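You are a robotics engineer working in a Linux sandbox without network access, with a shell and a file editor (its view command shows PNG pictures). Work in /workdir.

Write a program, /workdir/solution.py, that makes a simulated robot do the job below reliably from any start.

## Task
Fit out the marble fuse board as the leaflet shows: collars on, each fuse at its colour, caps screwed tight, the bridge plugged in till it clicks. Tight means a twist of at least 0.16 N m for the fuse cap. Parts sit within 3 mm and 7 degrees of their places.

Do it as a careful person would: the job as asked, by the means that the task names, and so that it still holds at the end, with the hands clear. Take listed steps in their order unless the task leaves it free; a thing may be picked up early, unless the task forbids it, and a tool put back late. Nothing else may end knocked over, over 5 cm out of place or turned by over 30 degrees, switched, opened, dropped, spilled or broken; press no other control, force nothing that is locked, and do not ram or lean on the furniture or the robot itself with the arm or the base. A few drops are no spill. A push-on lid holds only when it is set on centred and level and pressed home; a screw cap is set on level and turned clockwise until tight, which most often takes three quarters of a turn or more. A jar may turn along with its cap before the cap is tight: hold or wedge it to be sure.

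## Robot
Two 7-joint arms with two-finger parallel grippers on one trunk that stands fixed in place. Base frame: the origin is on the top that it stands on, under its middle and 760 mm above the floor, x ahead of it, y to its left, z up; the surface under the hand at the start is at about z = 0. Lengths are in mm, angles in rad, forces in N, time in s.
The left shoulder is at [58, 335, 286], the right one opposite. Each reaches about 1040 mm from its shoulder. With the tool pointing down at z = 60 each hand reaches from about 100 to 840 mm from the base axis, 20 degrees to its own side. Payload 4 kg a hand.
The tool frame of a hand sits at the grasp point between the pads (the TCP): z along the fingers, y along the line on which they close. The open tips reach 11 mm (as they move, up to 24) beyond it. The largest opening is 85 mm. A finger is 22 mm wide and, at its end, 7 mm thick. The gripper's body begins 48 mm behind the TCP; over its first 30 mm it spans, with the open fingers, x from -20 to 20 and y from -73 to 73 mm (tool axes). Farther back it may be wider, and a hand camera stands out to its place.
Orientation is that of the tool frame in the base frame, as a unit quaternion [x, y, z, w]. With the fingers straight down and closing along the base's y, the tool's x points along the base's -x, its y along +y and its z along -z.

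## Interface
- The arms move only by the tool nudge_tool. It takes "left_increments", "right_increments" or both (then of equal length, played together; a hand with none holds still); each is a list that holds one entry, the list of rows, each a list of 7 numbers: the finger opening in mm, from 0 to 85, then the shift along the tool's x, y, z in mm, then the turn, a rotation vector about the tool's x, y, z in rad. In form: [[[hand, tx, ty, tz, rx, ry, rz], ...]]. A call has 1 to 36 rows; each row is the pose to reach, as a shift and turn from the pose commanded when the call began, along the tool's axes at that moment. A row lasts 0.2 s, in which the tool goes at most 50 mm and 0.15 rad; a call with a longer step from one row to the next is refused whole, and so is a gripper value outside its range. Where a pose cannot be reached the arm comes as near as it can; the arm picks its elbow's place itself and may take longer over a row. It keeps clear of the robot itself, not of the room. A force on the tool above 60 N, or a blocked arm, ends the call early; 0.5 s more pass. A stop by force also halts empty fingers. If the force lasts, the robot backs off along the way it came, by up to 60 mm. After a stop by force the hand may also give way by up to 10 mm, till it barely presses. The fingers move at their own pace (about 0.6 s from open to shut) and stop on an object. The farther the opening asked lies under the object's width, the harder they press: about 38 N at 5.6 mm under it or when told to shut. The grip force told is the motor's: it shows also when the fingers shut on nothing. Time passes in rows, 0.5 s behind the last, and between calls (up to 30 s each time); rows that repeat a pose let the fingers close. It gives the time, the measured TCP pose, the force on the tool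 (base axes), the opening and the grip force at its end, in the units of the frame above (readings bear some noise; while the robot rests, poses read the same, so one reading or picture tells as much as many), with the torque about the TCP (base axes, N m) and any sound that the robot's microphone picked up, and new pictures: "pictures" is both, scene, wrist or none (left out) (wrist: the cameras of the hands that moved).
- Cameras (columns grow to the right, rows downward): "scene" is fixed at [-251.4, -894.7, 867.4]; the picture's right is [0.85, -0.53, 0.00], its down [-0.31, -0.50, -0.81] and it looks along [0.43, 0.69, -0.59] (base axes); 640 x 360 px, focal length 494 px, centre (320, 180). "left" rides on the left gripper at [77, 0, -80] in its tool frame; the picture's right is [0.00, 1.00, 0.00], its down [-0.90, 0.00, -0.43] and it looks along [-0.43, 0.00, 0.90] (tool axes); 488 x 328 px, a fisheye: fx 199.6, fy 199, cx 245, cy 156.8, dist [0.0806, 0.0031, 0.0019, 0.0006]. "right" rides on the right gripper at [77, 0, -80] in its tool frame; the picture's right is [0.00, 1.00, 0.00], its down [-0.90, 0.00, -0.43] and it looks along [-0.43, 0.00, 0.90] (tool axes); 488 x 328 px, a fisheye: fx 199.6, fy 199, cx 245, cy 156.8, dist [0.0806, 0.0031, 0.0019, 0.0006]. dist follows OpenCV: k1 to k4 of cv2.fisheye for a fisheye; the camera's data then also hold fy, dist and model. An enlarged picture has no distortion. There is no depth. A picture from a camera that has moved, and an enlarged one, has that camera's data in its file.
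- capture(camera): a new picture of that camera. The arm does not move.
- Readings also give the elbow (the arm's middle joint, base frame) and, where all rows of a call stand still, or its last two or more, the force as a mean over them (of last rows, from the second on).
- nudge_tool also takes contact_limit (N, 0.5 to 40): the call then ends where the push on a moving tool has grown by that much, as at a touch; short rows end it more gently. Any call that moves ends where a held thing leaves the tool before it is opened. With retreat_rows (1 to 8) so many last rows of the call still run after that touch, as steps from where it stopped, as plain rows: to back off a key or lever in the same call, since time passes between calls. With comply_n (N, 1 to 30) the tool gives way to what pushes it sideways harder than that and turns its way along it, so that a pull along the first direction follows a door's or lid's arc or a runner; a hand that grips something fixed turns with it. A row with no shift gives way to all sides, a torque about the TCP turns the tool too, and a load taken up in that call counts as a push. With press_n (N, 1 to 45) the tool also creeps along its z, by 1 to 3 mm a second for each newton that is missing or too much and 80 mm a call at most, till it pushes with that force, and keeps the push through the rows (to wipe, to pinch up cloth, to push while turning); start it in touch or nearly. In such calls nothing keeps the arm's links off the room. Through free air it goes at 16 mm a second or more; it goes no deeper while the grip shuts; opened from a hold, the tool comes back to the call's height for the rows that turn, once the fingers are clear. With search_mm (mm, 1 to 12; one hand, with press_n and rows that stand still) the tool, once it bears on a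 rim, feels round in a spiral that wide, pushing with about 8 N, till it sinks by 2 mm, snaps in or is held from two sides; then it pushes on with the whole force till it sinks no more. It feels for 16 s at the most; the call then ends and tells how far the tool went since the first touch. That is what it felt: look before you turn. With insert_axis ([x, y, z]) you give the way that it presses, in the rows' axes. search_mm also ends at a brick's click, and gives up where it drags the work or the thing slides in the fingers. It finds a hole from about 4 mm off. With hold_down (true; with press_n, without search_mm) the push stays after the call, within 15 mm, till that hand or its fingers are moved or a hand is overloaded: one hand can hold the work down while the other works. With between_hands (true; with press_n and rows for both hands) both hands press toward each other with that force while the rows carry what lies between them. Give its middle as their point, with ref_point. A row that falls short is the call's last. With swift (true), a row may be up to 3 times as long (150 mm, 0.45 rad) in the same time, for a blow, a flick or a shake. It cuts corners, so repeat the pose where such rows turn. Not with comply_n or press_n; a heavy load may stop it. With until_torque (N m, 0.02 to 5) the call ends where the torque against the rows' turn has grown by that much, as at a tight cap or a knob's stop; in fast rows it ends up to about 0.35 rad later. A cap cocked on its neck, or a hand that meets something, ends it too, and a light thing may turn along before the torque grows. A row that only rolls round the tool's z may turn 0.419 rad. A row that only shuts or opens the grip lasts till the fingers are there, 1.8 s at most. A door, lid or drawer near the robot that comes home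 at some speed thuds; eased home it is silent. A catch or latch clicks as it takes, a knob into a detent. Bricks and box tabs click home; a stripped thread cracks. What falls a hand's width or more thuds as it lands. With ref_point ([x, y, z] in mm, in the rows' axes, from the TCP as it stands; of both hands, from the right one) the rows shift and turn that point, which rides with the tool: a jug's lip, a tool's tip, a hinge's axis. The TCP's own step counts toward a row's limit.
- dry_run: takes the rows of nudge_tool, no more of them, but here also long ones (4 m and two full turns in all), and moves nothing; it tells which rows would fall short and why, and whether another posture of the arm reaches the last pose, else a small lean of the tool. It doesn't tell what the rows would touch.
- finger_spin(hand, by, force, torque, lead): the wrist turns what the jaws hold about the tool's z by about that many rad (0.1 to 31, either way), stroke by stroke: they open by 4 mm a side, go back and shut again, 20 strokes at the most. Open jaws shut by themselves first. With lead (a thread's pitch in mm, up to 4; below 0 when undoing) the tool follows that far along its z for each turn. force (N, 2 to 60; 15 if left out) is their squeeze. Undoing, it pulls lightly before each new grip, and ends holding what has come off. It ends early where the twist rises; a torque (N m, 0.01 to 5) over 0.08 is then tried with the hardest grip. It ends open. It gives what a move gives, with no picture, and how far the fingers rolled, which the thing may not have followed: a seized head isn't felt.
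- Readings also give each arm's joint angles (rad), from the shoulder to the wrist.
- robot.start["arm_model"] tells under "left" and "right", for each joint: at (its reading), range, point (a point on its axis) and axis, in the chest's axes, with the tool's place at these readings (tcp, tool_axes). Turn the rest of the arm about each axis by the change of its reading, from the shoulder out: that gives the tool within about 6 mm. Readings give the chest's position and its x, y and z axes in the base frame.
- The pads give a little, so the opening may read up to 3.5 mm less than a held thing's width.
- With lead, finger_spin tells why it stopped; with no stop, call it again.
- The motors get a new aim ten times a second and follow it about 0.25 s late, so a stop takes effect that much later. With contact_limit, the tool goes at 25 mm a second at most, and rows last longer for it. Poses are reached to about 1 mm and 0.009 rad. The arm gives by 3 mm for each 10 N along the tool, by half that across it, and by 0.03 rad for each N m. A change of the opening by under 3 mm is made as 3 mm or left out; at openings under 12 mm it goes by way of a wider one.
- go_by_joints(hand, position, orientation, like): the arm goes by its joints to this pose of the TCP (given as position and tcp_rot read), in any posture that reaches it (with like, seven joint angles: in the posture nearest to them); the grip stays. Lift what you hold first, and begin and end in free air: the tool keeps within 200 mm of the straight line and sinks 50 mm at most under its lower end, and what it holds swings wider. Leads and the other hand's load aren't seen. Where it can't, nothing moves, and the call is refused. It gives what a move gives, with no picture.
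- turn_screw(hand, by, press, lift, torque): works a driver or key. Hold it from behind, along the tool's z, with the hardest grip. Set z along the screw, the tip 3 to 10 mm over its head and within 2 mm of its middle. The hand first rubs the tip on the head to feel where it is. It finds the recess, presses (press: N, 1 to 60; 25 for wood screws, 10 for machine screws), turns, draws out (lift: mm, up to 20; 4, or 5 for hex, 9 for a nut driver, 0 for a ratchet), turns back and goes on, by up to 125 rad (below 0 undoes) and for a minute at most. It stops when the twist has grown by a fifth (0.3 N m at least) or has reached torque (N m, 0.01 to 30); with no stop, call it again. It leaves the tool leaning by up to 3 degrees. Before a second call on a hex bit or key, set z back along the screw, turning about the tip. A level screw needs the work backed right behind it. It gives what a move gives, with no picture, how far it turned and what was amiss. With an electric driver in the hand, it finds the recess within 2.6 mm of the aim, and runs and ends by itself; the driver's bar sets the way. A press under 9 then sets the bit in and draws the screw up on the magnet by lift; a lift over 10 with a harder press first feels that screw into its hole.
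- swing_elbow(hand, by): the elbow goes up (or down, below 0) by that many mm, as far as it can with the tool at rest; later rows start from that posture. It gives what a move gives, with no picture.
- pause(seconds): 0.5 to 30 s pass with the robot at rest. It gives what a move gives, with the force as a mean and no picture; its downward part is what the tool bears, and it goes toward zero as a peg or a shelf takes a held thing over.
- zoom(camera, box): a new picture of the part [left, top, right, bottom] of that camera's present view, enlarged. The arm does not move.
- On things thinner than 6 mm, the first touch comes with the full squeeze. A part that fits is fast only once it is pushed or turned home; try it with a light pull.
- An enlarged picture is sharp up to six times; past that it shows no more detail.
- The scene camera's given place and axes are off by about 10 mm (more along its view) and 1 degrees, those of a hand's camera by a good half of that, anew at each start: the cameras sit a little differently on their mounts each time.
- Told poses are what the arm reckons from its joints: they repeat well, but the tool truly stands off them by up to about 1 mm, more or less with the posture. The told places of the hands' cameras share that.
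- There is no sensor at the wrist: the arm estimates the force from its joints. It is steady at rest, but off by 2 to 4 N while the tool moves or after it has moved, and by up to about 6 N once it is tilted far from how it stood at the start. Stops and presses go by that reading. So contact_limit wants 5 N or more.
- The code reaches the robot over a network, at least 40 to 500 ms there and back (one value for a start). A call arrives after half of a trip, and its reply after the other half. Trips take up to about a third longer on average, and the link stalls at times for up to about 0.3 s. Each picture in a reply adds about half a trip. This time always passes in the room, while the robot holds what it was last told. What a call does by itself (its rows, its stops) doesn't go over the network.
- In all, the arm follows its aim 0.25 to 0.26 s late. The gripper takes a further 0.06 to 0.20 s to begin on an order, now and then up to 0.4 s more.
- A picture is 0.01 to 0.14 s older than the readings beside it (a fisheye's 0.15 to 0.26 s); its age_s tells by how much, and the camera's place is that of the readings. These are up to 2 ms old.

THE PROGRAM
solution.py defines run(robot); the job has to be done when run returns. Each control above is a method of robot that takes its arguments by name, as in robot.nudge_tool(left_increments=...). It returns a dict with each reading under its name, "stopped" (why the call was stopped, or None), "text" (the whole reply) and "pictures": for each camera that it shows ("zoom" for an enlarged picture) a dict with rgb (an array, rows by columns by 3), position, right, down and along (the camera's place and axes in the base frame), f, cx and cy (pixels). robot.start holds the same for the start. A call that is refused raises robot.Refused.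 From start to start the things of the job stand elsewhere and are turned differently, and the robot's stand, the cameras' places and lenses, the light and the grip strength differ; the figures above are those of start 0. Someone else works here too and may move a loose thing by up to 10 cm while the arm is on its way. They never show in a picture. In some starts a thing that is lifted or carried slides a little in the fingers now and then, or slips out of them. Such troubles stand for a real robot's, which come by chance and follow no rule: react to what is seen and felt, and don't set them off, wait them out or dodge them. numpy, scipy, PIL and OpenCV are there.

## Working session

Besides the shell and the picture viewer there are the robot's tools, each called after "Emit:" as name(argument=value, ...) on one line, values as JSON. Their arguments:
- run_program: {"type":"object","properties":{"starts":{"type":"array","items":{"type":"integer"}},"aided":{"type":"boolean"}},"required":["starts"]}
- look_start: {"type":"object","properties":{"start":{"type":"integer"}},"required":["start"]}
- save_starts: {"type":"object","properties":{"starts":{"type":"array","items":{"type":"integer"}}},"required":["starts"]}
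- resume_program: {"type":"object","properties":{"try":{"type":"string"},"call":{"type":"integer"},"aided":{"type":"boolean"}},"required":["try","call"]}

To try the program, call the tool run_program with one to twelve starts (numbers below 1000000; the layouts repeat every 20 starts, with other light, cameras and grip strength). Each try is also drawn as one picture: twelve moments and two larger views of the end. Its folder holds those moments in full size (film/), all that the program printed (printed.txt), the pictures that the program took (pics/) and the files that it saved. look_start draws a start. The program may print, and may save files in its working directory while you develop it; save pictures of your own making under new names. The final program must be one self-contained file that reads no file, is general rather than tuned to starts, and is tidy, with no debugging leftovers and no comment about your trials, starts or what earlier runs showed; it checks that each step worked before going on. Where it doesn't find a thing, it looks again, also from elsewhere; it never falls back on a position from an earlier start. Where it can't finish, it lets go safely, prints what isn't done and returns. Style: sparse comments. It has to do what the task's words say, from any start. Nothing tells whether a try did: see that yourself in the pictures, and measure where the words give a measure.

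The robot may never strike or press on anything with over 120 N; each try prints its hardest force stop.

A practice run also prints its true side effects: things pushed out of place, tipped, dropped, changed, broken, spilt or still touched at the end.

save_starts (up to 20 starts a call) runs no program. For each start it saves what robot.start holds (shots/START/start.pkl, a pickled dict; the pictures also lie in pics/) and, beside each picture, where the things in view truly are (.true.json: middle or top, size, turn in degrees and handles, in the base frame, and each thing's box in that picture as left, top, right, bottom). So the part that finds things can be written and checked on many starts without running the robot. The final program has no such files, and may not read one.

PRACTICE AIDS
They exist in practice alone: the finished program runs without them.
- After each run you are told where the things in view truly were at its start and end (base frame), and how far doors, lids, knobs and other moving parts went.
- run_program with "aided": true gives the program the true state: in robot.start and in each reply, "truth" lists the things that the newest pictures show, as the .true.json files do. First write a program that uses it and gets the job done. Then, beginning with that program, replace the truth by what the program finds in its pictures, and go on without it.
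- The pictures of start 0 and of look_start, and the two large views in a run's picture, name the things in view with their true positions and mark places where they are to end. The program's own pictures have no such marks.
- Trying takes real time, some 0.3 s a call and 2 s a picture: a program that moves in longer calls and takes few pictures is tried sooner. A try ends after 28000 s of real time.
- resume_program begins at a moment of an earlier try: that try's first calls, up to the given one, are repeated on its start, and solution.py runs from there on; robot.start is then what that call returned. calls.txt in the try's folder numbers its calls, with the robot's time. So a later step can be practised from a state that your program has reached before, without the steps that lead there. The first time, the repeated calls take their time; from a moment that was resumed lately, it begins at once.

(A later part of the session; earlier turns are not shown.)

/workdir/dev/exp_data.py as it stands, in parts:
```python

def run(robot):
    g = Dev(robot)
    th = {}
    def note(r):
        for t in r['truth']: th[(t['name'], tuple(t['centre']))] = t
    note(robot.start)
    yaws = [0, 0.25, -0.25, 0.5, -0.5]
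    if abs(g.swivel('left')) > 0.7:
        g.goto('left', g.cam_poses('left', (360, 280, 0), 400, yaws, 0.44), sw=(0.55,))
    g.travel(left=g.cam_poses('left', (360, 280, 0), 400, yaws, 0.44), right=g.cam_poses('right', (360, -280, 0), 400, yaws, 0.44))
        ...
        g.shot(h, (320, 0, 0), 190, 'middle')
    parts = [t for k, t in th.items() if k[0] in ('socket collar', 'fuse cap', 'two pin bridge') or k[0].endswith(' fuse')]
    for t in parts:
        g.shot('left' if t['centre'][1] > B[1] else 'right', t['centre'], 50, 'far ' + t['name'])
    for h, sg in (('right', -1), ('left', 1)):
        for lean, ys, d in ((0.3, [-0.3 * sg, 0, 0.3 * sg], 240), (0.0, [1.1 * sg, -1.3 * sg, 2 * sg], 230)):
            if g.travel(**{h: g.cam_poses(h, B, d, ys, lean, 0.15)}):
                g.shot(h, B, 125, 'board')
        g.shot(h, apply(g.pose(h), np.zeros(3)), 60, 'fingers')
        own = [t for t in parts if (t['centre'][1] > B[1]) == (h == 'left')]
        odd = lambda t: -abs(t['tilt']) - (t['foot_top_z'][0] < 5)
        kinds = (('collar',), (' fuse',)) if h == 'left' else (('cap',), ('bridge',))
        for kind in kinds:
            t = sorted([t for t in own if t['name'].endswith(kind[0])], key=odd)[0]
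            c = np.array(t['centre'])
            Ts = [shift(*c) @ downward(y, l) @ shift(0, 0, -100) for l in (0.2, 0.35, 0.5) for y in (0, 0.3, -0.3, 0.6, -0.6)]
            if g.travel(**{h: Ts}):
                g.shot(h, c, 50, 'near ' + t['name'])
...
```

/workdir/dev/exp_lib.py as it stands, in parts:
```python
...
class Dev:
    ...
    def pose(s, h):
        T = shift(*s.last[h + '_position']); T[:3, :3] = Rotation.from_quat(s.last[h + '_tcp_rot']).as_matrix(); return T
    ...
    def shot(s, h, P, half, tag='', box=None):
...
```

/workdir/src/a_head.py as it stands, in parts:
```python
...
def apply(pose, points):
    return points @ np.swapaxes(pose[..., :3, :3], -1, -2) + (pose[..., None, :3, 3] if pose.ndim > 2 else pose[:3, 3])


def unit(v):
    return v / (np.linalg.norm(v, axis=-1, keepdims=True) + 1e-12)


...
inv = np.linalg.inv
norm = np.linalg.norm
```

View /workdir/pics/m.png

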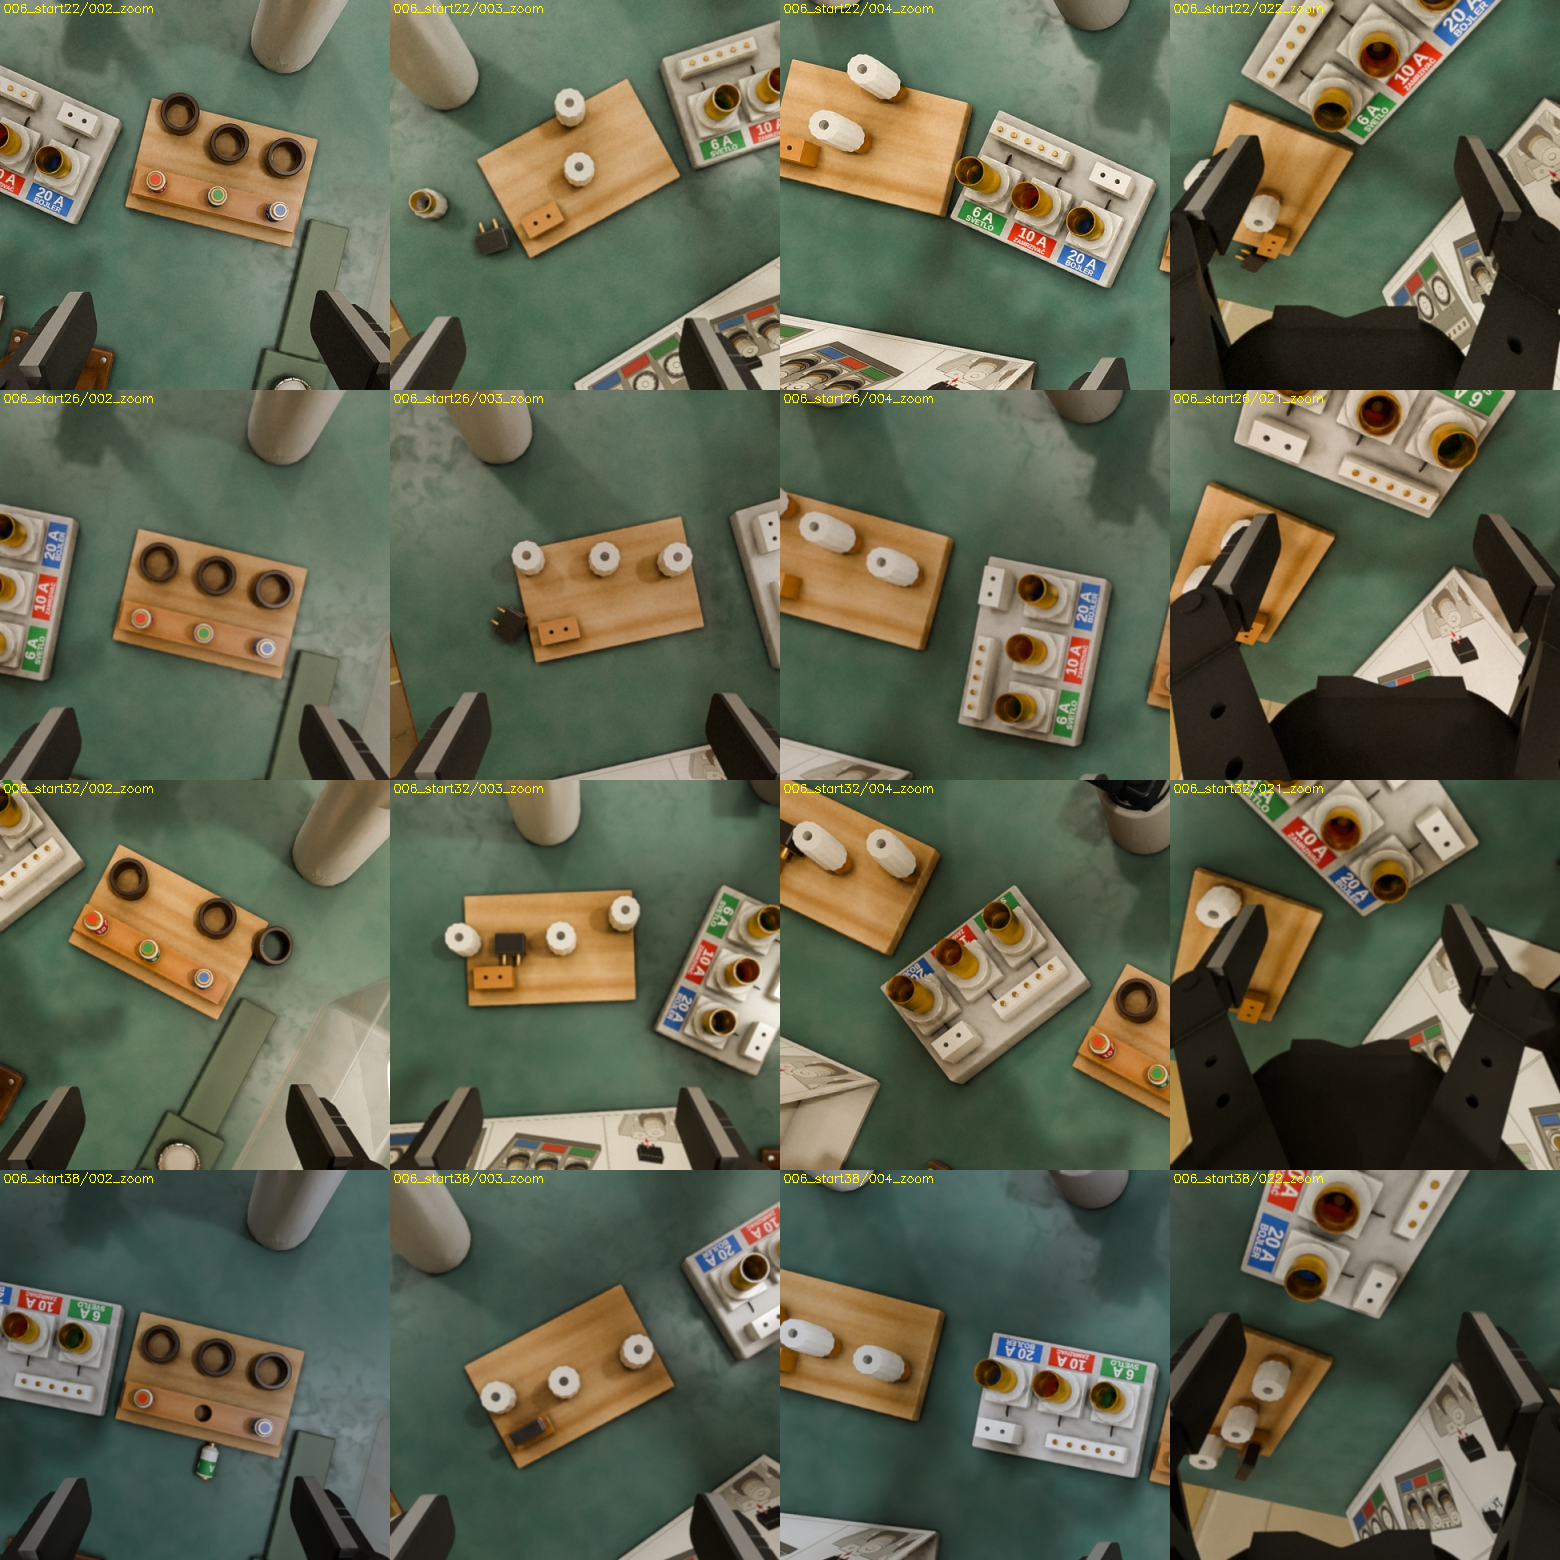

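```bash
cd /workdir; python3 - <<'E'
s=open('dev/exp_data.py').read()
s=s.replace("def run(robot):\n    g = Dev(robot)","import sys\ndef scene_shot(g,h):\n    c=g.r.start['pictures']['scene']; P=apply(g.pose(h),np.array([20,0,-70.]))-c['position']; z=P@c['along']; u=np.array([P@c['right'],P@c['down']])*c['f']/z+[c['cx'],c['cy']]; w=130*c['f']/z\n    try:\n        r=g.r.zoom(camera='scene',box=[int(max(0,u[0]-w)),int(max(0,u[1]-w)),int(min(640,u[0]+w)),int(min(360,u[1]+w))]); g.n+=1; pickle.dump(dict(pic=r['pictures']['zoom'],tool=g.pose(h),hand=h,tag='scene'),open('scene%03d.pkl'%g.n,'wb'))\n    except Exception as e: print(e)\ndef run(robot):\n    sys.stdout=open('log.txt','w',buffering=1)\n    g = Dev(robot)")
s=s.replace("        g.shot(h, apply(g.pose(h), np.zeros(3)), 60, 'fingers')","        g.shot(h, apply(g.pose(h), np.zeros(3)), 60, 'fingers')\n        if h == 'right': scene_shot(g, h)")
open('dev/exp_data.py','w').write(s)
E
cat src/a_head.py src/d_arm.py dev/exp_lib.py dev/exp_data.py > solution.py
```

```text
(no output)
```

Emit:
run_program(starts=[23,24,25,28,29,30,33,39], aided=true)

```text
start 23: the program ran to its end; ended at 30 s after 35 calls; force stops 0; side effects: none; picture: runs/007_start23/film.png
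truly, at the start (base frame, mm): marble fuse board middle [352.0, -17.0, 30.0], turned 85.0 degrees; socket collar middle [271.0, 325.0, 19.0], turned 25.0 degrees; green fuse middle [416.0, 211.0, 11.0], turned 92.0 degrees; socket collar middle [275.0, 240.0, 19.0], turned -90.0 degrees; red fuse middle [350.0, 165.0, 35.0], turned -90.0 degrees; socket collar middle [275.0, 165.0, 19.0], turned -90.0 degrees; blue fuse middle [350.0, 315.0, 35.0], turned -90.0 degrees; two pin bridge middle [350.0, -355.0, 33.0], turned -90.0 degrees; fuse cap middle [271.0, -238.0, 28.0], turned 47.0 degrees; fuse cap middle [332.0, -298.0, 28.0], turned 4.0 degrees; fuse cap middle [248.0, -382.0, 28.0], turned -179.0 degrees; nutcracker lever middle [653.0, 398.0, 200.0], turned to 100.0 degrees (shut 0.0, open 100.0); fuse board leaflet middle [630.0, -332.0, 133.0], turned -81.0 degrees; coffee mill crank middle [650.0, -14.0, 237.0], turned to 0.0 degrees (shut 0.0, open 360.0); fuse rack middle [310.0, 240.0, 16.0], turned -90.0 degrees; nutcracker middle [513.0, 398.0, 29.0], turned -90.0 degrees
truly, at the end (base frame, mm): marble fuse board middle [352.0, -17.0, 30.0], turned 85.0 degrees; socket collar middle [271.0, 325.0, 19.0], turned 25.0 degrees; green fuse middle [416.0, 211.0, 11.0], turned 92.0 degrees; socket collar middle [275.0, 240.0, 19.0], turned -90.0 degrees; red fuse middle [350.0, 165.0, 35.0], turned -90.0 degrees; socket collar middle [275.0, 165.0, 19.0], turned -90.0 degrees; blue fuse middle [350.0, 315.0, 35.0], turned -90.0 degrees; two pin bridge middle [350.0, -355.0, 33.0], turned -90.0 degrees; fuse cap middle [271.0, -238.0, 28.0], turned 47.0 degrees; fuse cap middle [332.0, -298.0, 28.0], turned 4.0 degrees; fuse cap middle [248.0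, -382.0, 28.0], turned -179.0 degrees; fuse rack middle [310.0, 240.0, 16.0], turned -90.0 degrees; cap board middle [310.0, -280.0, 13.0], turned -90.0 degrees; nutcracker middle [513.0, 398.0, 29.0], turned -90.0 degrees; fuse board leaflet middle [630.0, -332.0, 133.0], turned -81.0 degrees; nutcracker lever middle [653.0, 398.0, 200.0], turned to 100.0 degrees (shut 0.0, open 100.0)
truly, parts that move: nutcracker lever turns from 0 (shut) to 100 (open) degrees: 100 at the start, 100 to 100 on the way, 100 at the end; coffee mill crank turns from 0 (shut) to 360 (open) degrees: 0 at the start, 0 to 0 on the way, 0 at the end

start 24: the program ran to its end; ended at 31 s after 35 calls; force stops 0; side effects: none; picture: runs/007_start24/film.png
truly, at the start (base frame, mm): marble fuse board middle [211.0, 20.0, 30.0], turned -96.0 degrees; socket collar middle [176.0, 402.0, 19.0], turned -177.0 degrees; green fuse middle [250.0, 290.0, 35.0], turned -90.0 degrees; socket collar middle [175.0, 290.0, 19.0], turned -90.0 degrees; red fuse middle [250.0, 215.0, 35.0], turned -90.0 degrees; socket collar middle [175.0, 215.0, 19.0], turned -90.0 degrees; blue fuse middle [206.0, 345.0, 35.0], turned 43.0 degrees; two pin bridge middle [213.0, -288.0, 19.0], turned -13.0 degrees; fuse cap middle [175.0, -155.0, 28.0], turned -90.0 degrees; fuse cap middle [139.0, -243.0, 28.0], turned 30.0 degrees; fuse cap middle [198.0, -400.0, 18.0], turned 48.0 degrees; coffee mill crank middle [550.0, 36.0, 237.0], turned to 0.0 degrees (shut 0.0, open 360.0); nutcracker lever middle [553.0, 448.0, 200.0], turned to 100.0 degrees (shut 0.0, open 100.0); fuse board leaflet middle [537.0, -290.0, 133.0], turned -94.0 degrees; nutcracker middle [413.0, 448.0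, 29.0], turned -90.0 degrees; cap board middle [210.0, -230.0, 13.0], turned -90.0 degrees
truly, at the end (base frame, mm): marble fuse board middle [211.0, 20.0, 30.0], turned -96.0 degrees; socket collar middle [176.0, 402.0, 19.0], turned -177.0 degrees; green fuse middle [250.0, 290.0, 35.0], turned -90.0 degrees; socket collar middle [175.0, 290.0, 19.0], turned -90.0 degrees; red fuse middle [250.0, 215.0, 35.0], turned -90.0 degrees; socket collar middle [175.0, 215.0, 19.0], turned -90.0 degrees; blue fuse middle [206.0, 345.0, 35.0], turned 43.0 degrees; two pin bridge middle [213.0, -288.0, 19.0], turned -13.0 degrees; fuse cap middle [175.0, -155.0, 28.0], turned -90.0 degrees; fuse cap middle [139.0, -243.0, 28.0], turned 30.0 degrees; fuse cap middle [198.0, -400.0, 18.0], turned 48.0 degrees; fuse rack middle [210.0, 290.0, 16.0], turned -90.0 degrees; fuse board leaflet middle [537.0, -290.0, 133.0], turned -94.0 degrees; nutcracker middle [413.0, 448.0, 29.0], turned -90.0 degrees; cap board middle [210.0, -230.0, 13.0], turned -90.0 degrees; nutcracker lever middle [553.0, 448.0, 200.0], turned to 100.0 degrees (shut 0.0, open 100.0)
truly, parts that move: coffee mill crank turns from 0 (shut) to 360 (open) degrees: 0 at the start, 0 to 0 on the way, 0 at the end; nutcracker lever turns from 0 (shut) to 100 (open) degrees: 100 at the start, 100 to 100 on the way, 100 at the end

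start 25: the program ran to its end; ended at 22 s after 35 calls; force stops 0; side effects: none; picture: runs/007_start25/film.png
truly, at the start (base frame, mm): marble fuse board middle [329.0, 50.0, 30.0], turned -8.0 degrees; socket collar middle [300.0, 370.0, 19.0], turned -5.0 degrees; green fuse middle [350.0, 290.0, 35.0], turned -90.0 degrees; socket collar middle [275.0, 290.0, 19.0], turned -90.0 degrees; red fuse middle [350.0, 215.0, 35.0], turned -90.0 degrees; socket collar middle [299.0, 218.0, 19.0], turned 180.0 degrees; blue fuse middle [350.0, 365.0, 35.0], turned -90.0 degrees; two pin bridge middle [368.0, -374.0, 9.0], turned -173.0 degrees; fuse cap middle [249.0, -129.0, 28.0], turned -163.0 degrees; fuse cap middle [326.0, -227.0, 28.0], turned 162.0 degrees; fuse cap middle [317.0, -305.0, 28.0], turned 134.0 degrees; coffee mill crank middle [650.0, 36.0, 237.0], turned to 0.0 degrees (shut 0.0, open 360.0); nutcracker lever middle [653.0, 448.0, 200.0], turned to 100.0 degrees (shut 0.0, open 100.0); fuse rack middle [310.0, 290.0, 16.0], turned -90.0 degrees; cap board middle [310.0, -230.0, 13.0], turned -90.0 degrees; fuse board leaflet middle [638.0, -297.0, 133.0], turned -83.0 degrees
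truly, at the end (base frame, mm): marble fuse board middle [329.0, 50.0, 30.0], turned -8.0 degrees; socket collar middle [300.0, 370.0, 19.0], turned -5.0 degrees; green fuse middle [350.0, 290.0, 35.0], turned -90.0 degrees; socket collar middle [275.0, 290.0, 19.0], turned -90.0 degrees; red fuse middle [350.0, 215.0, 35.0], turned -90.0 degrees; socket collar middle [299.0, 218.0, 19.0], turned 180.0 degrees; blue fuse middle [350.0, 365.0, 35.0], turned -90.0 degrees; two pin bridge middle [368.0, -374.0, 9.0], turned -173.0 degrees; fuse cap middle [249.0, -129.0, 28.0], turned -163.0 degrees; fuse cap middle [326.0, -227.0, 28.0], turned 162.0 degrees; fuse cap middle [317.0, -305.0, 28.0], turned 134.0 degrees; fuse rack middle [310.0, 290.0, 16.0], turned -90.0 degrees; cap board middle [310.0, -230.0, 13.0], turned -90.0 degrees; nutcracker middle [513.0, 448.0, 29.0], turned -90.0 degrees; fuse board leaflet middle [638.0, -297.0, 133.0], turned -83.0 degrees; nutcracker lever middle [653.0, 448.0, 200.0], turned to 100.0 degrees (shut 0.0, open 100.0)
truly, parts that move: coffee mill crank turns from 0 (shut) to 360 (open) degrees: 0 at the start, 0 to 0 on the way, 0 at the end; nutcracker lever turns from 0 (shut) to 100 (open) degrees: 100 at the start, 100 to 100 on the way, 100 at the end

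start 28: the program ran to its end; ended at 24 s after 35 calls; force stops 0; side effects: none; picture: runs/007_start28/film.png
truly, at the start (base frame, mm): marble fuse board middle [303.0, 37.0, 30.0], turned 72.0 degrees; socket collar middle [200.0, 436.0, 9.0], turned -155.0 degrees; green fuse middle [300.0, 290.0, 35.0], turned -90.0 degrees; socket collar middle [210.0, 281.0, 19.0], turned 5.0 degrees; red fuse middle [300.0, 215.0, 35.0], turned -90.0 degrees; socket collar middle [225.0, 215.0, 19.0], turned -90.0 degrees; blue fuse middle [300.0, 365.0, 35.0], turned -90.0 degrees; two pin bridge middle [303.0, -361.0, 15.0], turned 106.0 degrees; fuse cap middle [273.0, -139.0, 28.0], turned -67.0 degrees; fuse cap middle [280.0, -232.0, 28.0], turned 76.0 degrees; fuse cap middle [190.0, -322.0, 28.0], turned -89.0 degrees; coffee mill crank middle [600.0, 36.0, 237.0], turned to 0.0 degrees (shut 0.0, open 360.0); nutcracker lever middle [602.0, 448.0, 200.0], turned to 100.0 degrees (shut 0.0, open 100.0); fuse board leaflet middle [603.0, -272.0, 133.0], turned -95.0 degrees; nutcracker middle [463.0, 448.0, 29.0], turned -90.0 degrees; fuse rack middle [260.0, 290.0, 16.0], turned -90.0 degrees
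truly, at the end (base frame, mm): marble fuse board middle [303.0, 37.0, 30.0], turned 72.0 degrees; socket collar middle [200.0, 436.0, 9.0], turned -155.0 degrees; green fuse middle [300.0, 290.0, 35.0], turned -90.0 degrees; socket collar middle [210.0, 281.0, 19.0], turned 5.0 degrees; red fuse middle [300.0, 215.0, 35.0], turned -90.0 degrees; socket collar middle [225.0, 215.0, 19.0], turned -90.0 degrees; blue fuse middle [300.0, 365.0, 35.0], turned -90.0 degrees; two pin bridge middle [303.0, -361.0, 15.0], turned 106.0 degrees; fuse cap middle [273.0, -139.0, 28.0], turned -67.0 degrees; fuse cap middle [280.0, -232.0, 28.0], turned 76.0 degrees; fuse cap middle [190.0, -322.0, 28.0], turned -89.0 degrees; fuse rack middle [260.0, 290.0, 16.0], turned -90.0 degrees; cap board middle [260.0, -230.0, 13.0], turned -90.0 degrees; nutcracker middle [463.0, 448.0, 29.0], turned -90.0 degrees; fuse board leaflet middle [603.0, -272.0, 133.0], turned -95.0 degrees; nutcracker lever middle [602.0, 448.0, 200.0], turned to 100.0 degrees (shut 0.0, open 100.0)
truly, parts that move: coffee mill crank turns from 0 (shut) to 360 (open) degrees: 0 at the start, 0 to 0 on the way, 0 at the end; nutcracker lever turns from 0 (shut) to 100 (open) degrees: 100 at the start, 100 to 100 on the way, 100 at the end

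start 29: the program ran to its end; ended at 37 s after 37 calls; force stops 0; side effects: none; picture: runs/007_start29/film.png
truly, at the start (base frame, mm): marble fuse board middle [352.0, 29.0, 30.0], turned 57.0 degrees; socket collar middle [275.0, 431.0, 9.0], turned -37.0 degrees; green fuse middle [350.0, 290.0, 35.0], turned -90.0 degrees; socket collar middle [239.0, 314.0, 19.0], turned -137.0 degrees; red fuse middle [350.0, 215.0, 35.0], turned -90.0 degrees; socket collar middle [275.0, 215.0, 19.0], turned -90.0 degrees; blue fuse middle [350.0, 365.0, 35.0], turned -90.0 degrees; two pin bridge middle [318.0, -367.0, 9.0], turned -90.0 degrees; fuse cap middle [300.0, -157.0, 28.0], turned -172.0 degrees; fuse cap middle [243.0, -222.0, 28.0], turned -38.0 degrees; fuse cap middle [207.0, -410.0, 18.0], turned -7.0 degrees; coffee mill crank middle [650.0, 36.0, 237.0], turned to 0.0 degrees (shut 0.0, open 360.0); nutcracker lever middle [652.0, 448.0, 200.0], turned to 100.0 degrees (shut 0.0, open 100.0); nutcracker middle [513.0, 448.0, 29.0], turned -90.0 degrees; fuse board leaflet middle [636.0, -269.0, 133.0], turned -91.0 degrees; crisper box middle [475.0, 606.0, 86.0], turned -90.0 degrees
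truly, at the end (base frame, mm): marble fuse board middle [352.0, 29.0, 30.0], turned 57.0 degrees; socket collar middle [275.0, 431.0, 9.0], turned -37.0 degrees; green fuse middle [350.0, 290.0, 35.0], turned -90.0 degrees; socket collar middle [239.0, 314.0, 19.0], turned -137.0 degrees; red fuse middle [350.0, 215.0, 35.0], turned -90.0 degrees; socket collar middle [275.0, 215.0, 19.0], turned -90.0 degrees; blue fuse middle [350.0, 365.0, 35.0], turned -90.0 degrees; two pin bridge middle [318.0, -367.0, 9.0], turned -90.0 degrees; fuse cap middle [300.0, -157.0, 28.0], turned -172.0 degrees; fuse cap middle [243.0, -222.0, 28.0], turned -38.0 degrees; fuse cap middle [207.0, -410.0, 18.0], turned -7.0 degrees; fuse rack middle [310.0, 290.0, 16.0], turned -90.0 degrees; cap board middle [310.0, -230.0, 13.0], turned -90.0 degrees; nutcracker middle [513.0, 448.0, 29.0], turned -90.0 degrees; fuse board leaflet middle [636.0, -269.0, 133.0], turned -91.0 degrees; nutcracker lever middle [652.0, 448.0, 200.0], turned to 100.0 degrees (shut 0.0, open 100.0)
truly, parts that move: coffee mill crank turns from 0 (shut) to 360 (open) degrees: 0 at the start, 0 to 0 on the way, 0 at the end; nutcracker lever turns from 0 (shut) to 100 (open) degrees: 100 at the start, 100 to 100 on the way, 100 at the end

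start 30: the program ran to its end; ended at 44 s after 35 calls; force stops 0; side effects: none; picture: runs/007_start30/film.png
truly, at the start (base frame, mm): marble fuse board middle [309.0, -25.0, 30.0], turned -97.0 degrees; socket collar middle [240.0, 337.0, 19.0], turned 162.0 degrees; green fuse middle [350.0, 240.0, 35.0], turned -90.0 degrees; socket collar middle [275.0, 256.0, 19.0], turned 22.0 degrees; red fuse middle [350.0, 165.0, 35.0], turned -90.0 degrees; socket collar middle [296.0, 134.0, 19.0], turned -6.0 degrees; blue fuse middle [350.0, 315.0, 35.0], turned -90.0 degrees; two pin bridge middle [354.0, -407.0, 15.0], turned 88.0 degrees; fuse cap middle [272.0, -187.0, 28.0], turned -78.0 degrees; fuse cap middle [312.0, -278.0, 28.0], turned 47.0 degrees; fuse cap middle [241.0, -361.0, 28.0], turned 37.0 degrees; nutcracker lever middle [653.0, 398.0, 200.0], turned to 100.0 degrees (shut 0.0, open 100.0); coffee mill crank middle [650.0, -14.0, 237.0], turned to 0.0 degrees (shut 0.0, open 360.0); fuse board leaflet middle [635.0, -338.0, 133.0], turned -93.0 degrees; cap board middle [310.0, -280.0, 13.0], turned -90.0 degrees; nutcracker middle [513.0, 398.0, 29.0], turned -90.0 degrees
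truly, at the end (base frame, mm): marble fuse board middle [309.0, -25.0, 30.0], turned -97.0 degrees; socket collar middle [240.0, 337.0, 19.0], turned 162.0 degrees; green fuse middle [350.0, 240.0, 35.0], turned -90.0 degrees; socket collar middle [275.0, 256.0, 19.0], turned 22.0 degrees; red fuse middle [350.0, 165.0, 35.0], turned -90.0 degrees; socket collar middle [296.0, 134.0, 19.0], turned -6.0 degrees; blue fuse middle [350.0, 315.0, 35.0], turned -90.0 degrees; two pin bridge middle [354.0, -407.0, 15.0], turned 88.0 degrees; fuse cap middle [272.0, -187.0, 28.0], turned -78.0 degrees; fuse cap middle [312.0, -278.0, 28.0], turned 47.0 degrees; fuse cap middle [241.0, -361.0, 28.0], turned 37.0 degrees; fuse rack middle [310.0, 240.0, 16.0], turned -90.0 degrees; cap board middle [310.0, -280.0, 13.0], turned -90.0 degrees; nutcracker middle [513.0, 398.0, 29.0], turned -90.0 degrees; fuse board leaflet middle [635.0, -338.0, 133.0], turned -93.0 degrees; nutcracker lever middle [653.0, 398.0, 200.0], turned to 100.0 degrees (shut 0.0, open 100.0)
truly, parts that move: nutcracker lever turns from 0 (shut) to 100 (open) degrees: 100 at the start, 100 to 100 on the way, 100 at the end; coffee mill crank turns from 0 (shut) to 360 (open) degrees: 0 at the start, 0 to 0 on the way, 0 at the end

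start 33: the program ran to its end; ended at 45 s after 36 calls; force stops 0; side effects: none; picture: runs/007_start33/film.png
truly, at the start (base frame, mm): marble fuse board middle [277.0, -11.0, 30.0], turned 0.0 degrees; socket collar middle [195.0, 414.0, 15.0], turned -37.0 degrees; green fuse middle [300.0, 290.0, 35.0], turned -90.0 degrees; socket collar middle [225.0, 290.0, 19.0], turned -90.0 degrees; red fuse middle [300.0, 215.0, 35.0], turned -90.0 degrees; socket collar middle [225.0, 215.0, 19.0], turned -90.0 degrees; blue fuse middle [300.0, 365.0, 35.0], turned -90.0 degrees; two pin bridge middle [317.0, -389.0, 9.0], turned 80.0 degrees; fuse cap middle [252.0, -186.0, 28.0], turned -61.0 degrees; fuse cap middle [194.0, -248.0, 28.0], turned 174.0 degrees; fuse cap middle [216.0, -322.0, 28.0], turned -63.0 degrees; coffee mill crank middle [600.0, 36.0, 237.0], turned to 0.0 degrees (shut 0.0, open 360.0); nutcracker lever middle [603.0, 448.0, 200.0], turned to 100.0 degrees (shut 0.0, open 100.0); nutcracker middle [463.0, 448.0, 29.0], turned -90.0 degrees; fuse rack middle [260.0, 290.0, 16.0], turned -90.0 degrees; fuse board leaflet middle [612.0, -291.0, 133.0], turned -92.0 degrees
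truly, at the end (base frame, mm): marble fuse board middle [277.0, -11.0, 30.0], turned 0.0 degrees; socket collar middle [195.0, 414.0, 15.0], turned -37.0 degrees; green fuse middle [300.0, 290.0, 35.0], turned -90.0 degrees; socket collar middle [225.0, 290.0, 19.0], turned -90.0 degrees; red fuse middle [300.0, 215.0, 35.0], turned -90.0 degrees; socket collar middle [225.0, 215.0, 19.0], turned -90.0 degrees; blue fuse middle [300.0, 365.0, 35.0], turned -90.0 degrees; two pin bridge middle [317.0, -389.0, 9.0], turned 80.0 degrees; fuse cap middle [252.0, -186.0, 28.0], turned -61.0 degrees; fuse cap middle [194.0, -248.0, 28.0], turned 174.0 degrees; fuse cap middle [216.0, -322.0, 28.0], turned -63.0 degrees; fuse rack middle [260.0, 290.0, 16.0], turned -90.0 degrees; cap board middle [256.0, -258.0, 13.0], turned -82.0 degrees; nutcracker middle [463.0, 448.0, 29.0], turned -90.0 degrees; fuse board leaflet middle [612.0, -291.0, 133.0], turned -92.0 degrees; nutcracker lever middle [603.0, 448.0, 200.0], turned to 100.0 degrees (shut 0.0, open 100.0)
truly, parts that move: coffee mill crank turns from 0 (shut) to 360 (open) degrees: 0 at the start, 0 to 0 on the way, 0 at the end; nutcracker lever turns from 0 (shut) to 100 (open) degrees: 100 at the start, 100 to 100 on the way, 100 at the end

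start 39: the program ran to its end; ended at 26 s after 35 calls; force stops 0; side effects: none; picture: runs/007_start39/film.png
truly, at the start (base frame, mm): marble fuse board middle [257.0, 30.0, 30.0], turned -91.0 degrees; socket collar middle [222.0, 420.0, 15.0], turned 141.0 degrees; green fuse middle [300.0, 290.0, 35.0], turned -90.0 degrees; socket collar middle [225.0, 290.0, 19.0], turned -90.0 degrees; red fuse middle [300.0, 215.0, 35.0], turned -90.0 degrees; socket collar middle [225.0, 191.0, 19.0], turned -118.0 degrees; blue fuse middle [300.0, 365.0, 35.0], turned -90.0 degrees; two pin bridge middle [352.0, -345.0, 11.0], turned -134.0 degrees; fuse cap middle [190.0, -199.0, 28.0], turned -69.0 degrees; fuse cap middle [266.0, -245.0, 28.0], turned 94.0 degrees; fuse cap middle [257.0, -343.0, 28.0], turned 124.0 degrees; coffee mill crank middle [600.0, 36.0, 237.0], turned to 0.0 degrees (shut 0.0, open 360.0); nutcracker lever middle [602.0, 448.0, 200.0], turned to 100.0 degrees (shut 0.0, open 100.0); fuse board leaflet middle [586.0, -224.0, 133.0], turned -87.0 degrees; nutcracker middle [463.0, 448.0, 29.0], turned -90.0 degrees; cap board middle [260.0, -230.0, 13.0], turned -90.0 degrees
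truly, at the end (base frame, mm): marble fuse board middle [257.0, 30.0, 30.0], turned -91.0 degrees; socket collar middle [222.0, 420.0, 15.0], turned 141.0 degrees; green fuse middle [300.0, 290.0, 35.0], turned -90.0 degrees; socket collar middle [225.0, 290.0, 19.0], turned -90.0 degrees; red fuse middle [300.0, 215.0, 35.0], turned -90.0 degrees; socket collar middle [225.0, 191.0, 19.0], turned -118.0 degrees; blue fuse middle [300.0, 365.0, 35.0], turned -90.0 degrees; two pin bridge middle [352.0, -345.0, 11.0], turned -134.0 degrees; fuse cap middle [190.0, -199.0, 28.0], turned -69.0 degrees; fuse cap middle [266.0, -245.0, 28.0], turned 94.0 degrees; fuse cap middle [257.0, -343.0, 28.0], turned 124.0 degrees; fuse rack middle [260.0, 290.0, 16.0], turned -90.0 degrees; cap board middle [260.0, -230.0, 13.0], turned -90.0 degrees; nutcracker middle [463.0, 448.0, 29.0], turned -90.0 degrees; fuse board leaflet middle [586.0, -224.0, 133.0], turned -87.0 degrees; nutcracker lever middle [602.0, 448.0, 200.0], turned to 100.0 degrees (shut 0.0, open 100.0)
truly, parts that move: coffee mill crank turns from 0 (shut) to 360 (open) degrees: 0 at the start, 0 to 0 on the way, 0 at the end; nutcracker lever turns from 0 (shut) to 100 (open) degrees: 100 at the start, 100 to 100 on the way, 100 at the end
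```

```bash
cd /workdir; for r in runs/007*; do ls -l --time-style=full-iso $r/shot001.pkl $r/shot025.pkl | awk '{print $7}' | cut -c1-8 | tr '\n' ' '; grep -E "STOP|unreach|REFUS" $r/log.txt; echo; done; cat > dev/sc.py <<'E'
import pickle,glob,cv2,numpy as np
exec(open('src/a_head.py').read())
ims=[]
for f in sorted(glob.glob('runs/007*/scene*.pkl')):
    d=pickle.load(open(f,'rb')); c=d['pic']; im=np.ascontiguousarray(c['rgb'][...,::-1]); im=cv2.resize(im,None,fx=1.5,fy=1.5,interpolation=cv2.INTER_CUBIC)
    def pr(P):
        P=apply(d['tool'],np.array(P,float))-c['position']; return tuple((1.5*(np.array([P@c['right'],P@c['down']])*c['f']/(P@c['along'])+[c['cx'],c['cy']])).astype(int))
    for P in ((0,0,0),(77,0,-80),(0,0,-142),(0,46,11),(0,-46,11)): cv2.circle(im,pr(P),3,(0,0,255),-1)
    u=pr((20,0,-70)); ims.append(cv2.getRectSubPix(im,(400,540),(float(u[0]),270.)))
cv2.imwrite('pics/m.png',np.vstack([np.hstack(ims[:4]),np.hstack(ims[4:8])]))
E
python3 dev/sc.py
```

```text
16:48:35 16:50:26 
16:49:39 16:51:49 
16:49:35 16:51:04 
16:49:38 16:51:14 
16:48:32 16:50:50 
16:48:32 16:51:05 
16:49:00 16:51:25 
16:49:35 16:51:21 
```

View /workdir/pics/m.png

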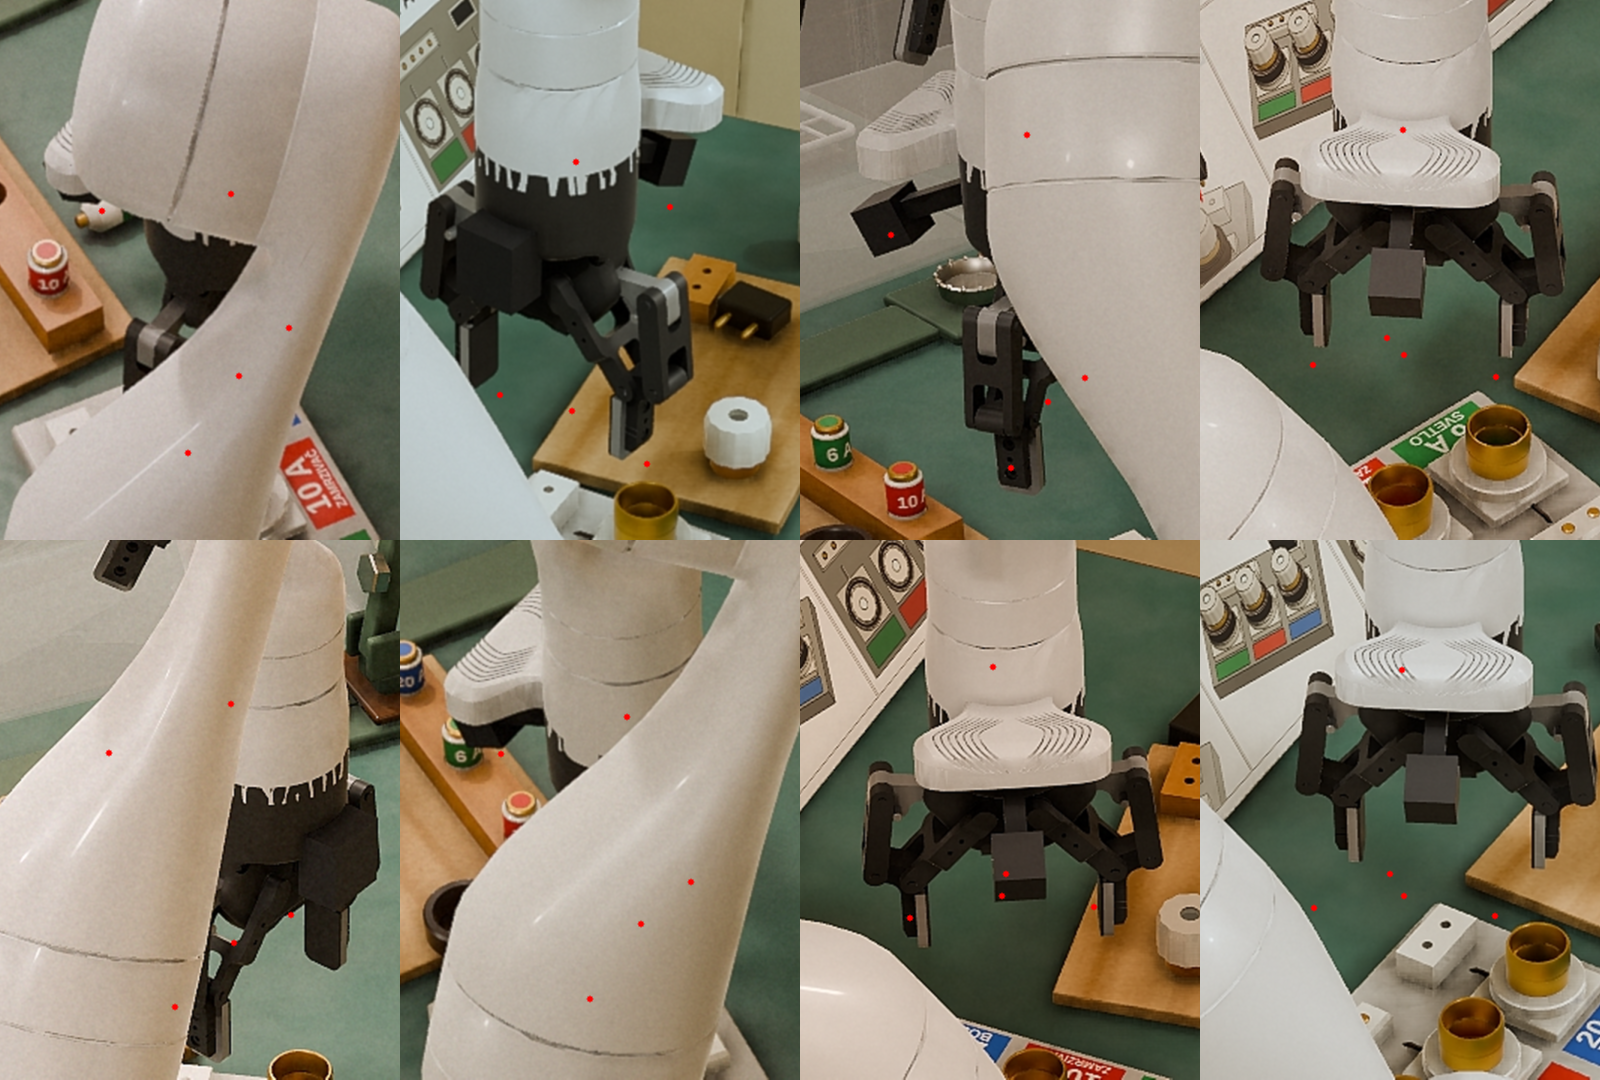

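```bash
cd /workdir; cat > src/b_solid.py <<'E'


# ---------------------------------------------------------------- solid models

OTHER_STUFF, WHITE, BRASS, DARK, GREEN, RED, BLUE, WOOD, TABLE, GREY, BLOCK = range(11)
HIDDEN = -1


def box(stuff, x, y, z, bevel=0.0):
    return 'box', (x[0], y[0], z[0], x[1], y[1], z[1], bevel, stuff)


def tube(stuff, z, radius, bore=0.0, at=(0.0, 0.0)):
    low, high = radius if isinstance(radius, tuple) else (radius, radius)
    return 'tube', (*at, *z, low, high, bore, stuff)


class Solid:
    """Boxes and upright, possibly tapered or hollow cylinders, each of one stuff."""

    def __init__(self, *pieces, pitch=2.0):
        self.boxes = np.array([p for kind, p in pieces if kind == 'box'], float).reshape(-1, 8)
        self.tubes = np.array([p for kind, p in pieces if kind == 'tube'], float).reshape(-1, 8)
        self.stuff = np.r_[self.boxes[:, 7], self.tubes[:, 7]].astype(int)
        self.pitch = pitch
        edges = [e for b in self.boxes for e in self.box_edges(b)] + [e for t in self.tubes for e in self.rims(t)]
        self.edges = np.concatenate(edges)
        self.low, self.high = self.edges[:, :3].min(0), self.edges[:, :3].max(0)
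        self.middle = (self.low + self.high) / 2
        self.radius = norm(self.edges[:, :3] - self.middle, axis=1).max()

    def spread(self, length):
        count = int(np.clip(length / self.pitch, 1, 48))
        return (np.arange(count) + 0.5) / count

    def box_edges(self, b):
        """Rows of place, direction, the way in to the centre of the bevel, and its radius."""
        for k, i, j in ((0, 1, 2), (1, 2, 0), (2, 0, 1)):
            s = self.spread(b[k + 3] - b[k] - 2 * b[6])
            for high_i, high_j in itertools.product((0, 1), repeat=2):
                rows = np.zeros((len(s), 10))
                rows[:, k] = b[k] + b[6] + s * (b[k + 3] - b[k] - 2 * b[6])
                rows[:, [i, j, 3 + k, 9]] = b[i + 3 * high_i], b[j + 3 * high_j], 1, b[6]
                rows[:, [6 + i, 6 + j]] = b[6] * (1 - 2 * high_i), b[6] * (1 - 2 * high_j)
                yield rows

    def rims(self, t):
        for z, r in ((t[2], t[4]), (t[3], t[5]), (t[2], t[6]), (t[3], t[6])):
            if r > 0:
                a = 2 * np.pi * self.spread(max(2 * np.pi * r, 12 * self.pitch))
                rows = np.zeros((len(a), 10))
                rows[:, :5] = np.c_[t[0] + r * np.cos(a), t[1] + r * np.sin(a), 0 * a + z, -np.sin(a), np.cos(a)]
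                yield rows

    def outline(self, eye):
        """All edges, with the flanks of the cylinders as they are seen from the eye."""
        rows = [self.edges]
        for x, y, z0, z1, r0, r1, _, _ in self.tubes[self.tubes[:, 3] - self.tubes[:, 2] > 1.5]:
            to = eye - (x, y, z0)
            cosine = (r0 + (r1 - r0) * to[2] / (z1 - z0)) / (norm(to[:2]) + 1e-9)
            s = self.spread(z1 - z0)[:, None]
            for sign in (1, -1) if abs(cosine) < 1 else ():
                a = np.arctan2(to[1], to[0]) + sign * np.arccos(cosine)
                low, high = (np.array([x + r * np.cos(a), y + r * np.sin(a), z]) for r, z in ((r0, z0), (r1, z1)))
                rows.append(np.c_[low + s * (high - low), 0 * s + unit(high - low), np.zeros((len(s), 4))])
        return np.concatenate(rows)

    def cast(self, eye, rays):
        """Distance to the first hit, and its stuff, for each ray."""
        rays = np.where(np.abs(rays) < 1e-7, 1e-7, rays).astype(np.float32)
        dx, dy, dz = rays.T[:, :, None]
        near = ((self.boxes[:, :3] - eye).astype(np.float32)[None] / rays[:, None]).T
        far = ((self.boxes[:, 3:6] - eye).astype(np.float32)[None] / rays[:, None]).T
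        enter, leave = np.minimum(near, far).max(0).T, np.maximum(near, far).min(0).T
        hits = [np.where((enter <= leave) & (enter > 0), enter, np.inf)]
        if len(self.tubes):
            x, y, z0, z1, r0, r1, bore, _ = (self.tubes - [*eye, eye[2], 0, 0, 0, 0]).T.astype(np.float32)
            slope = (r1 - r0) / (z1 - z0)
            best = np.full((len(rays), len(x)), np.inf, np.float32)
            for z, r in ((z0, r0), (z1, r1)):
                t = z / dz
                off = (t * dx - x) ** 2 + (t * dy - y) ** 2
                best = np.where((off <= r * r) & (off >= bore * bore) & (t > 0) & (t < best), t, best)
            for r, k, sign in ((r0 - slope * z0, slope, -1), (bore, 0 * slope, 1)):
                a = dx * dx + dy * dy - (k * dz) ** 2 + 1e-9
                b = dx * x + dy * y + k * r * dz
                square = b * b - a * (x * x + y * y - r * r)
                t = (b + sign * np.sqrt(np.maximum(square, 0))) / a
                best = np.where((square > 0) & (t * dz >= z0) & (t * dz <= z1) & (t > 0) & (t < best), t, best)
            hits.append(best)
        hits = np.concatenate(hits, 1)
        far = hits.min(1)
        return far, np.where(np.isfinite(far), self.stuff[hits.argmin(1)], OTHER_STUFF)

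    def distance(self, points):
        """Signed distance from the surface, with the bores filled."""
        best = np.full(points.shape[:-1], np.inf, np.float32)
        x, y, z = np.moveaxis(points, -1, 0)
        gaps = [(np.maximum(b[0] - x, x - b[3]), np.maximum(b[1] - y, y - b[4]), np.maximum(b[2] - z, z - b[5]))
                for b in self.boxes]
        gaps += [(np.hypot(x - t[0], y - t[1]) - max(t[4], t[5]), np.maximum(t[2] - z, z - t[3])) for t in self.tubes]
        for gap in gaps:
            gap = np.array(gap)
            best = np.minimum(best, norm(np.maximum(gap, 0), axis=0) + np.minimum(gap.max(0), 0))
        return best


def cast_all(things, eye, rays):
    """Like Solid.cast for pairs of solid and pose; also tells which of them was hit."""
    far, stuff, which = np.full(len(rays), np.inf), np.zeros(len(rays), int), np.full(len(rays), -1)
    for k, (solid, pose) in enumerate(things):
        to = apply(pose, solid.middle) - eye
        near = np.flatnonzero(to @ to - np.maximum(rays @ to, 0) ** 2 < solid.radius ** 2 + 25)
        t, s = solid.cast(apply(inv(pose), eye), rays[near] @ pose[:3, :3])
        front = t < far[near]
        far[near[front]], stuff[near[front]], which[near[front]] = t[front], s[front], k
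    return far, stuff, which
E
cat > dev/load.py <<'E'
import pickle,glob,sys,time,os
def load_src(*names):
    for n in names: exec(open(f'/workdir/src/{n}.py').read(),globals())
load_src('a_head','b_solid')
np.set_printoptions(suppress=True,precision=2,linewidth=170)
def shots(run):
    return [pickle.load(open(f,'rb')) for f in sorted(glob.glob(run+'/shot*.pkl'))]
RUNS=sorted(glob.glob('/workdir/runs/00[67]_*'))
def mont(ims,cols,out='/workdir/pics/m.png',sc=1):
    ims=[cv2.resize(i,None,fx=sc,fy=sc,interpolation=cv2.INTER_AREA if sc<1 else cv2.INTER_CUBIC) for i in ims]
    H=max(i.shape[0] for i in ims); W=max(i.shape[1] for i in ims)
    M=np.zeros(((len(ims)+cols-1)//cols*H,cols*W,3),np.uint8)
    for k,i in enumerate(ims): M[k//cols*H:k//cols*H+i.shape[0],k%cols*W:k%cols*W+i.shape[1]]=i
    cv2.imwrite(out,M[...,::-1])
E
cat > dev/v1.py <<'E'
exec(open('/workdir/dev/load.py').read())
ims=[]
for tag in ('near socket collar','near two pin','near fuse cap'):
  for r in RUNS:
    for s in shots(r):
        if s['tag'].startswith(tag): ims.append(s['pic']['rgb'][64:424,64:424])
mont(ims,6,sc=0.72)
E
python3 dev/v1.py
```

```text
(no output)
```

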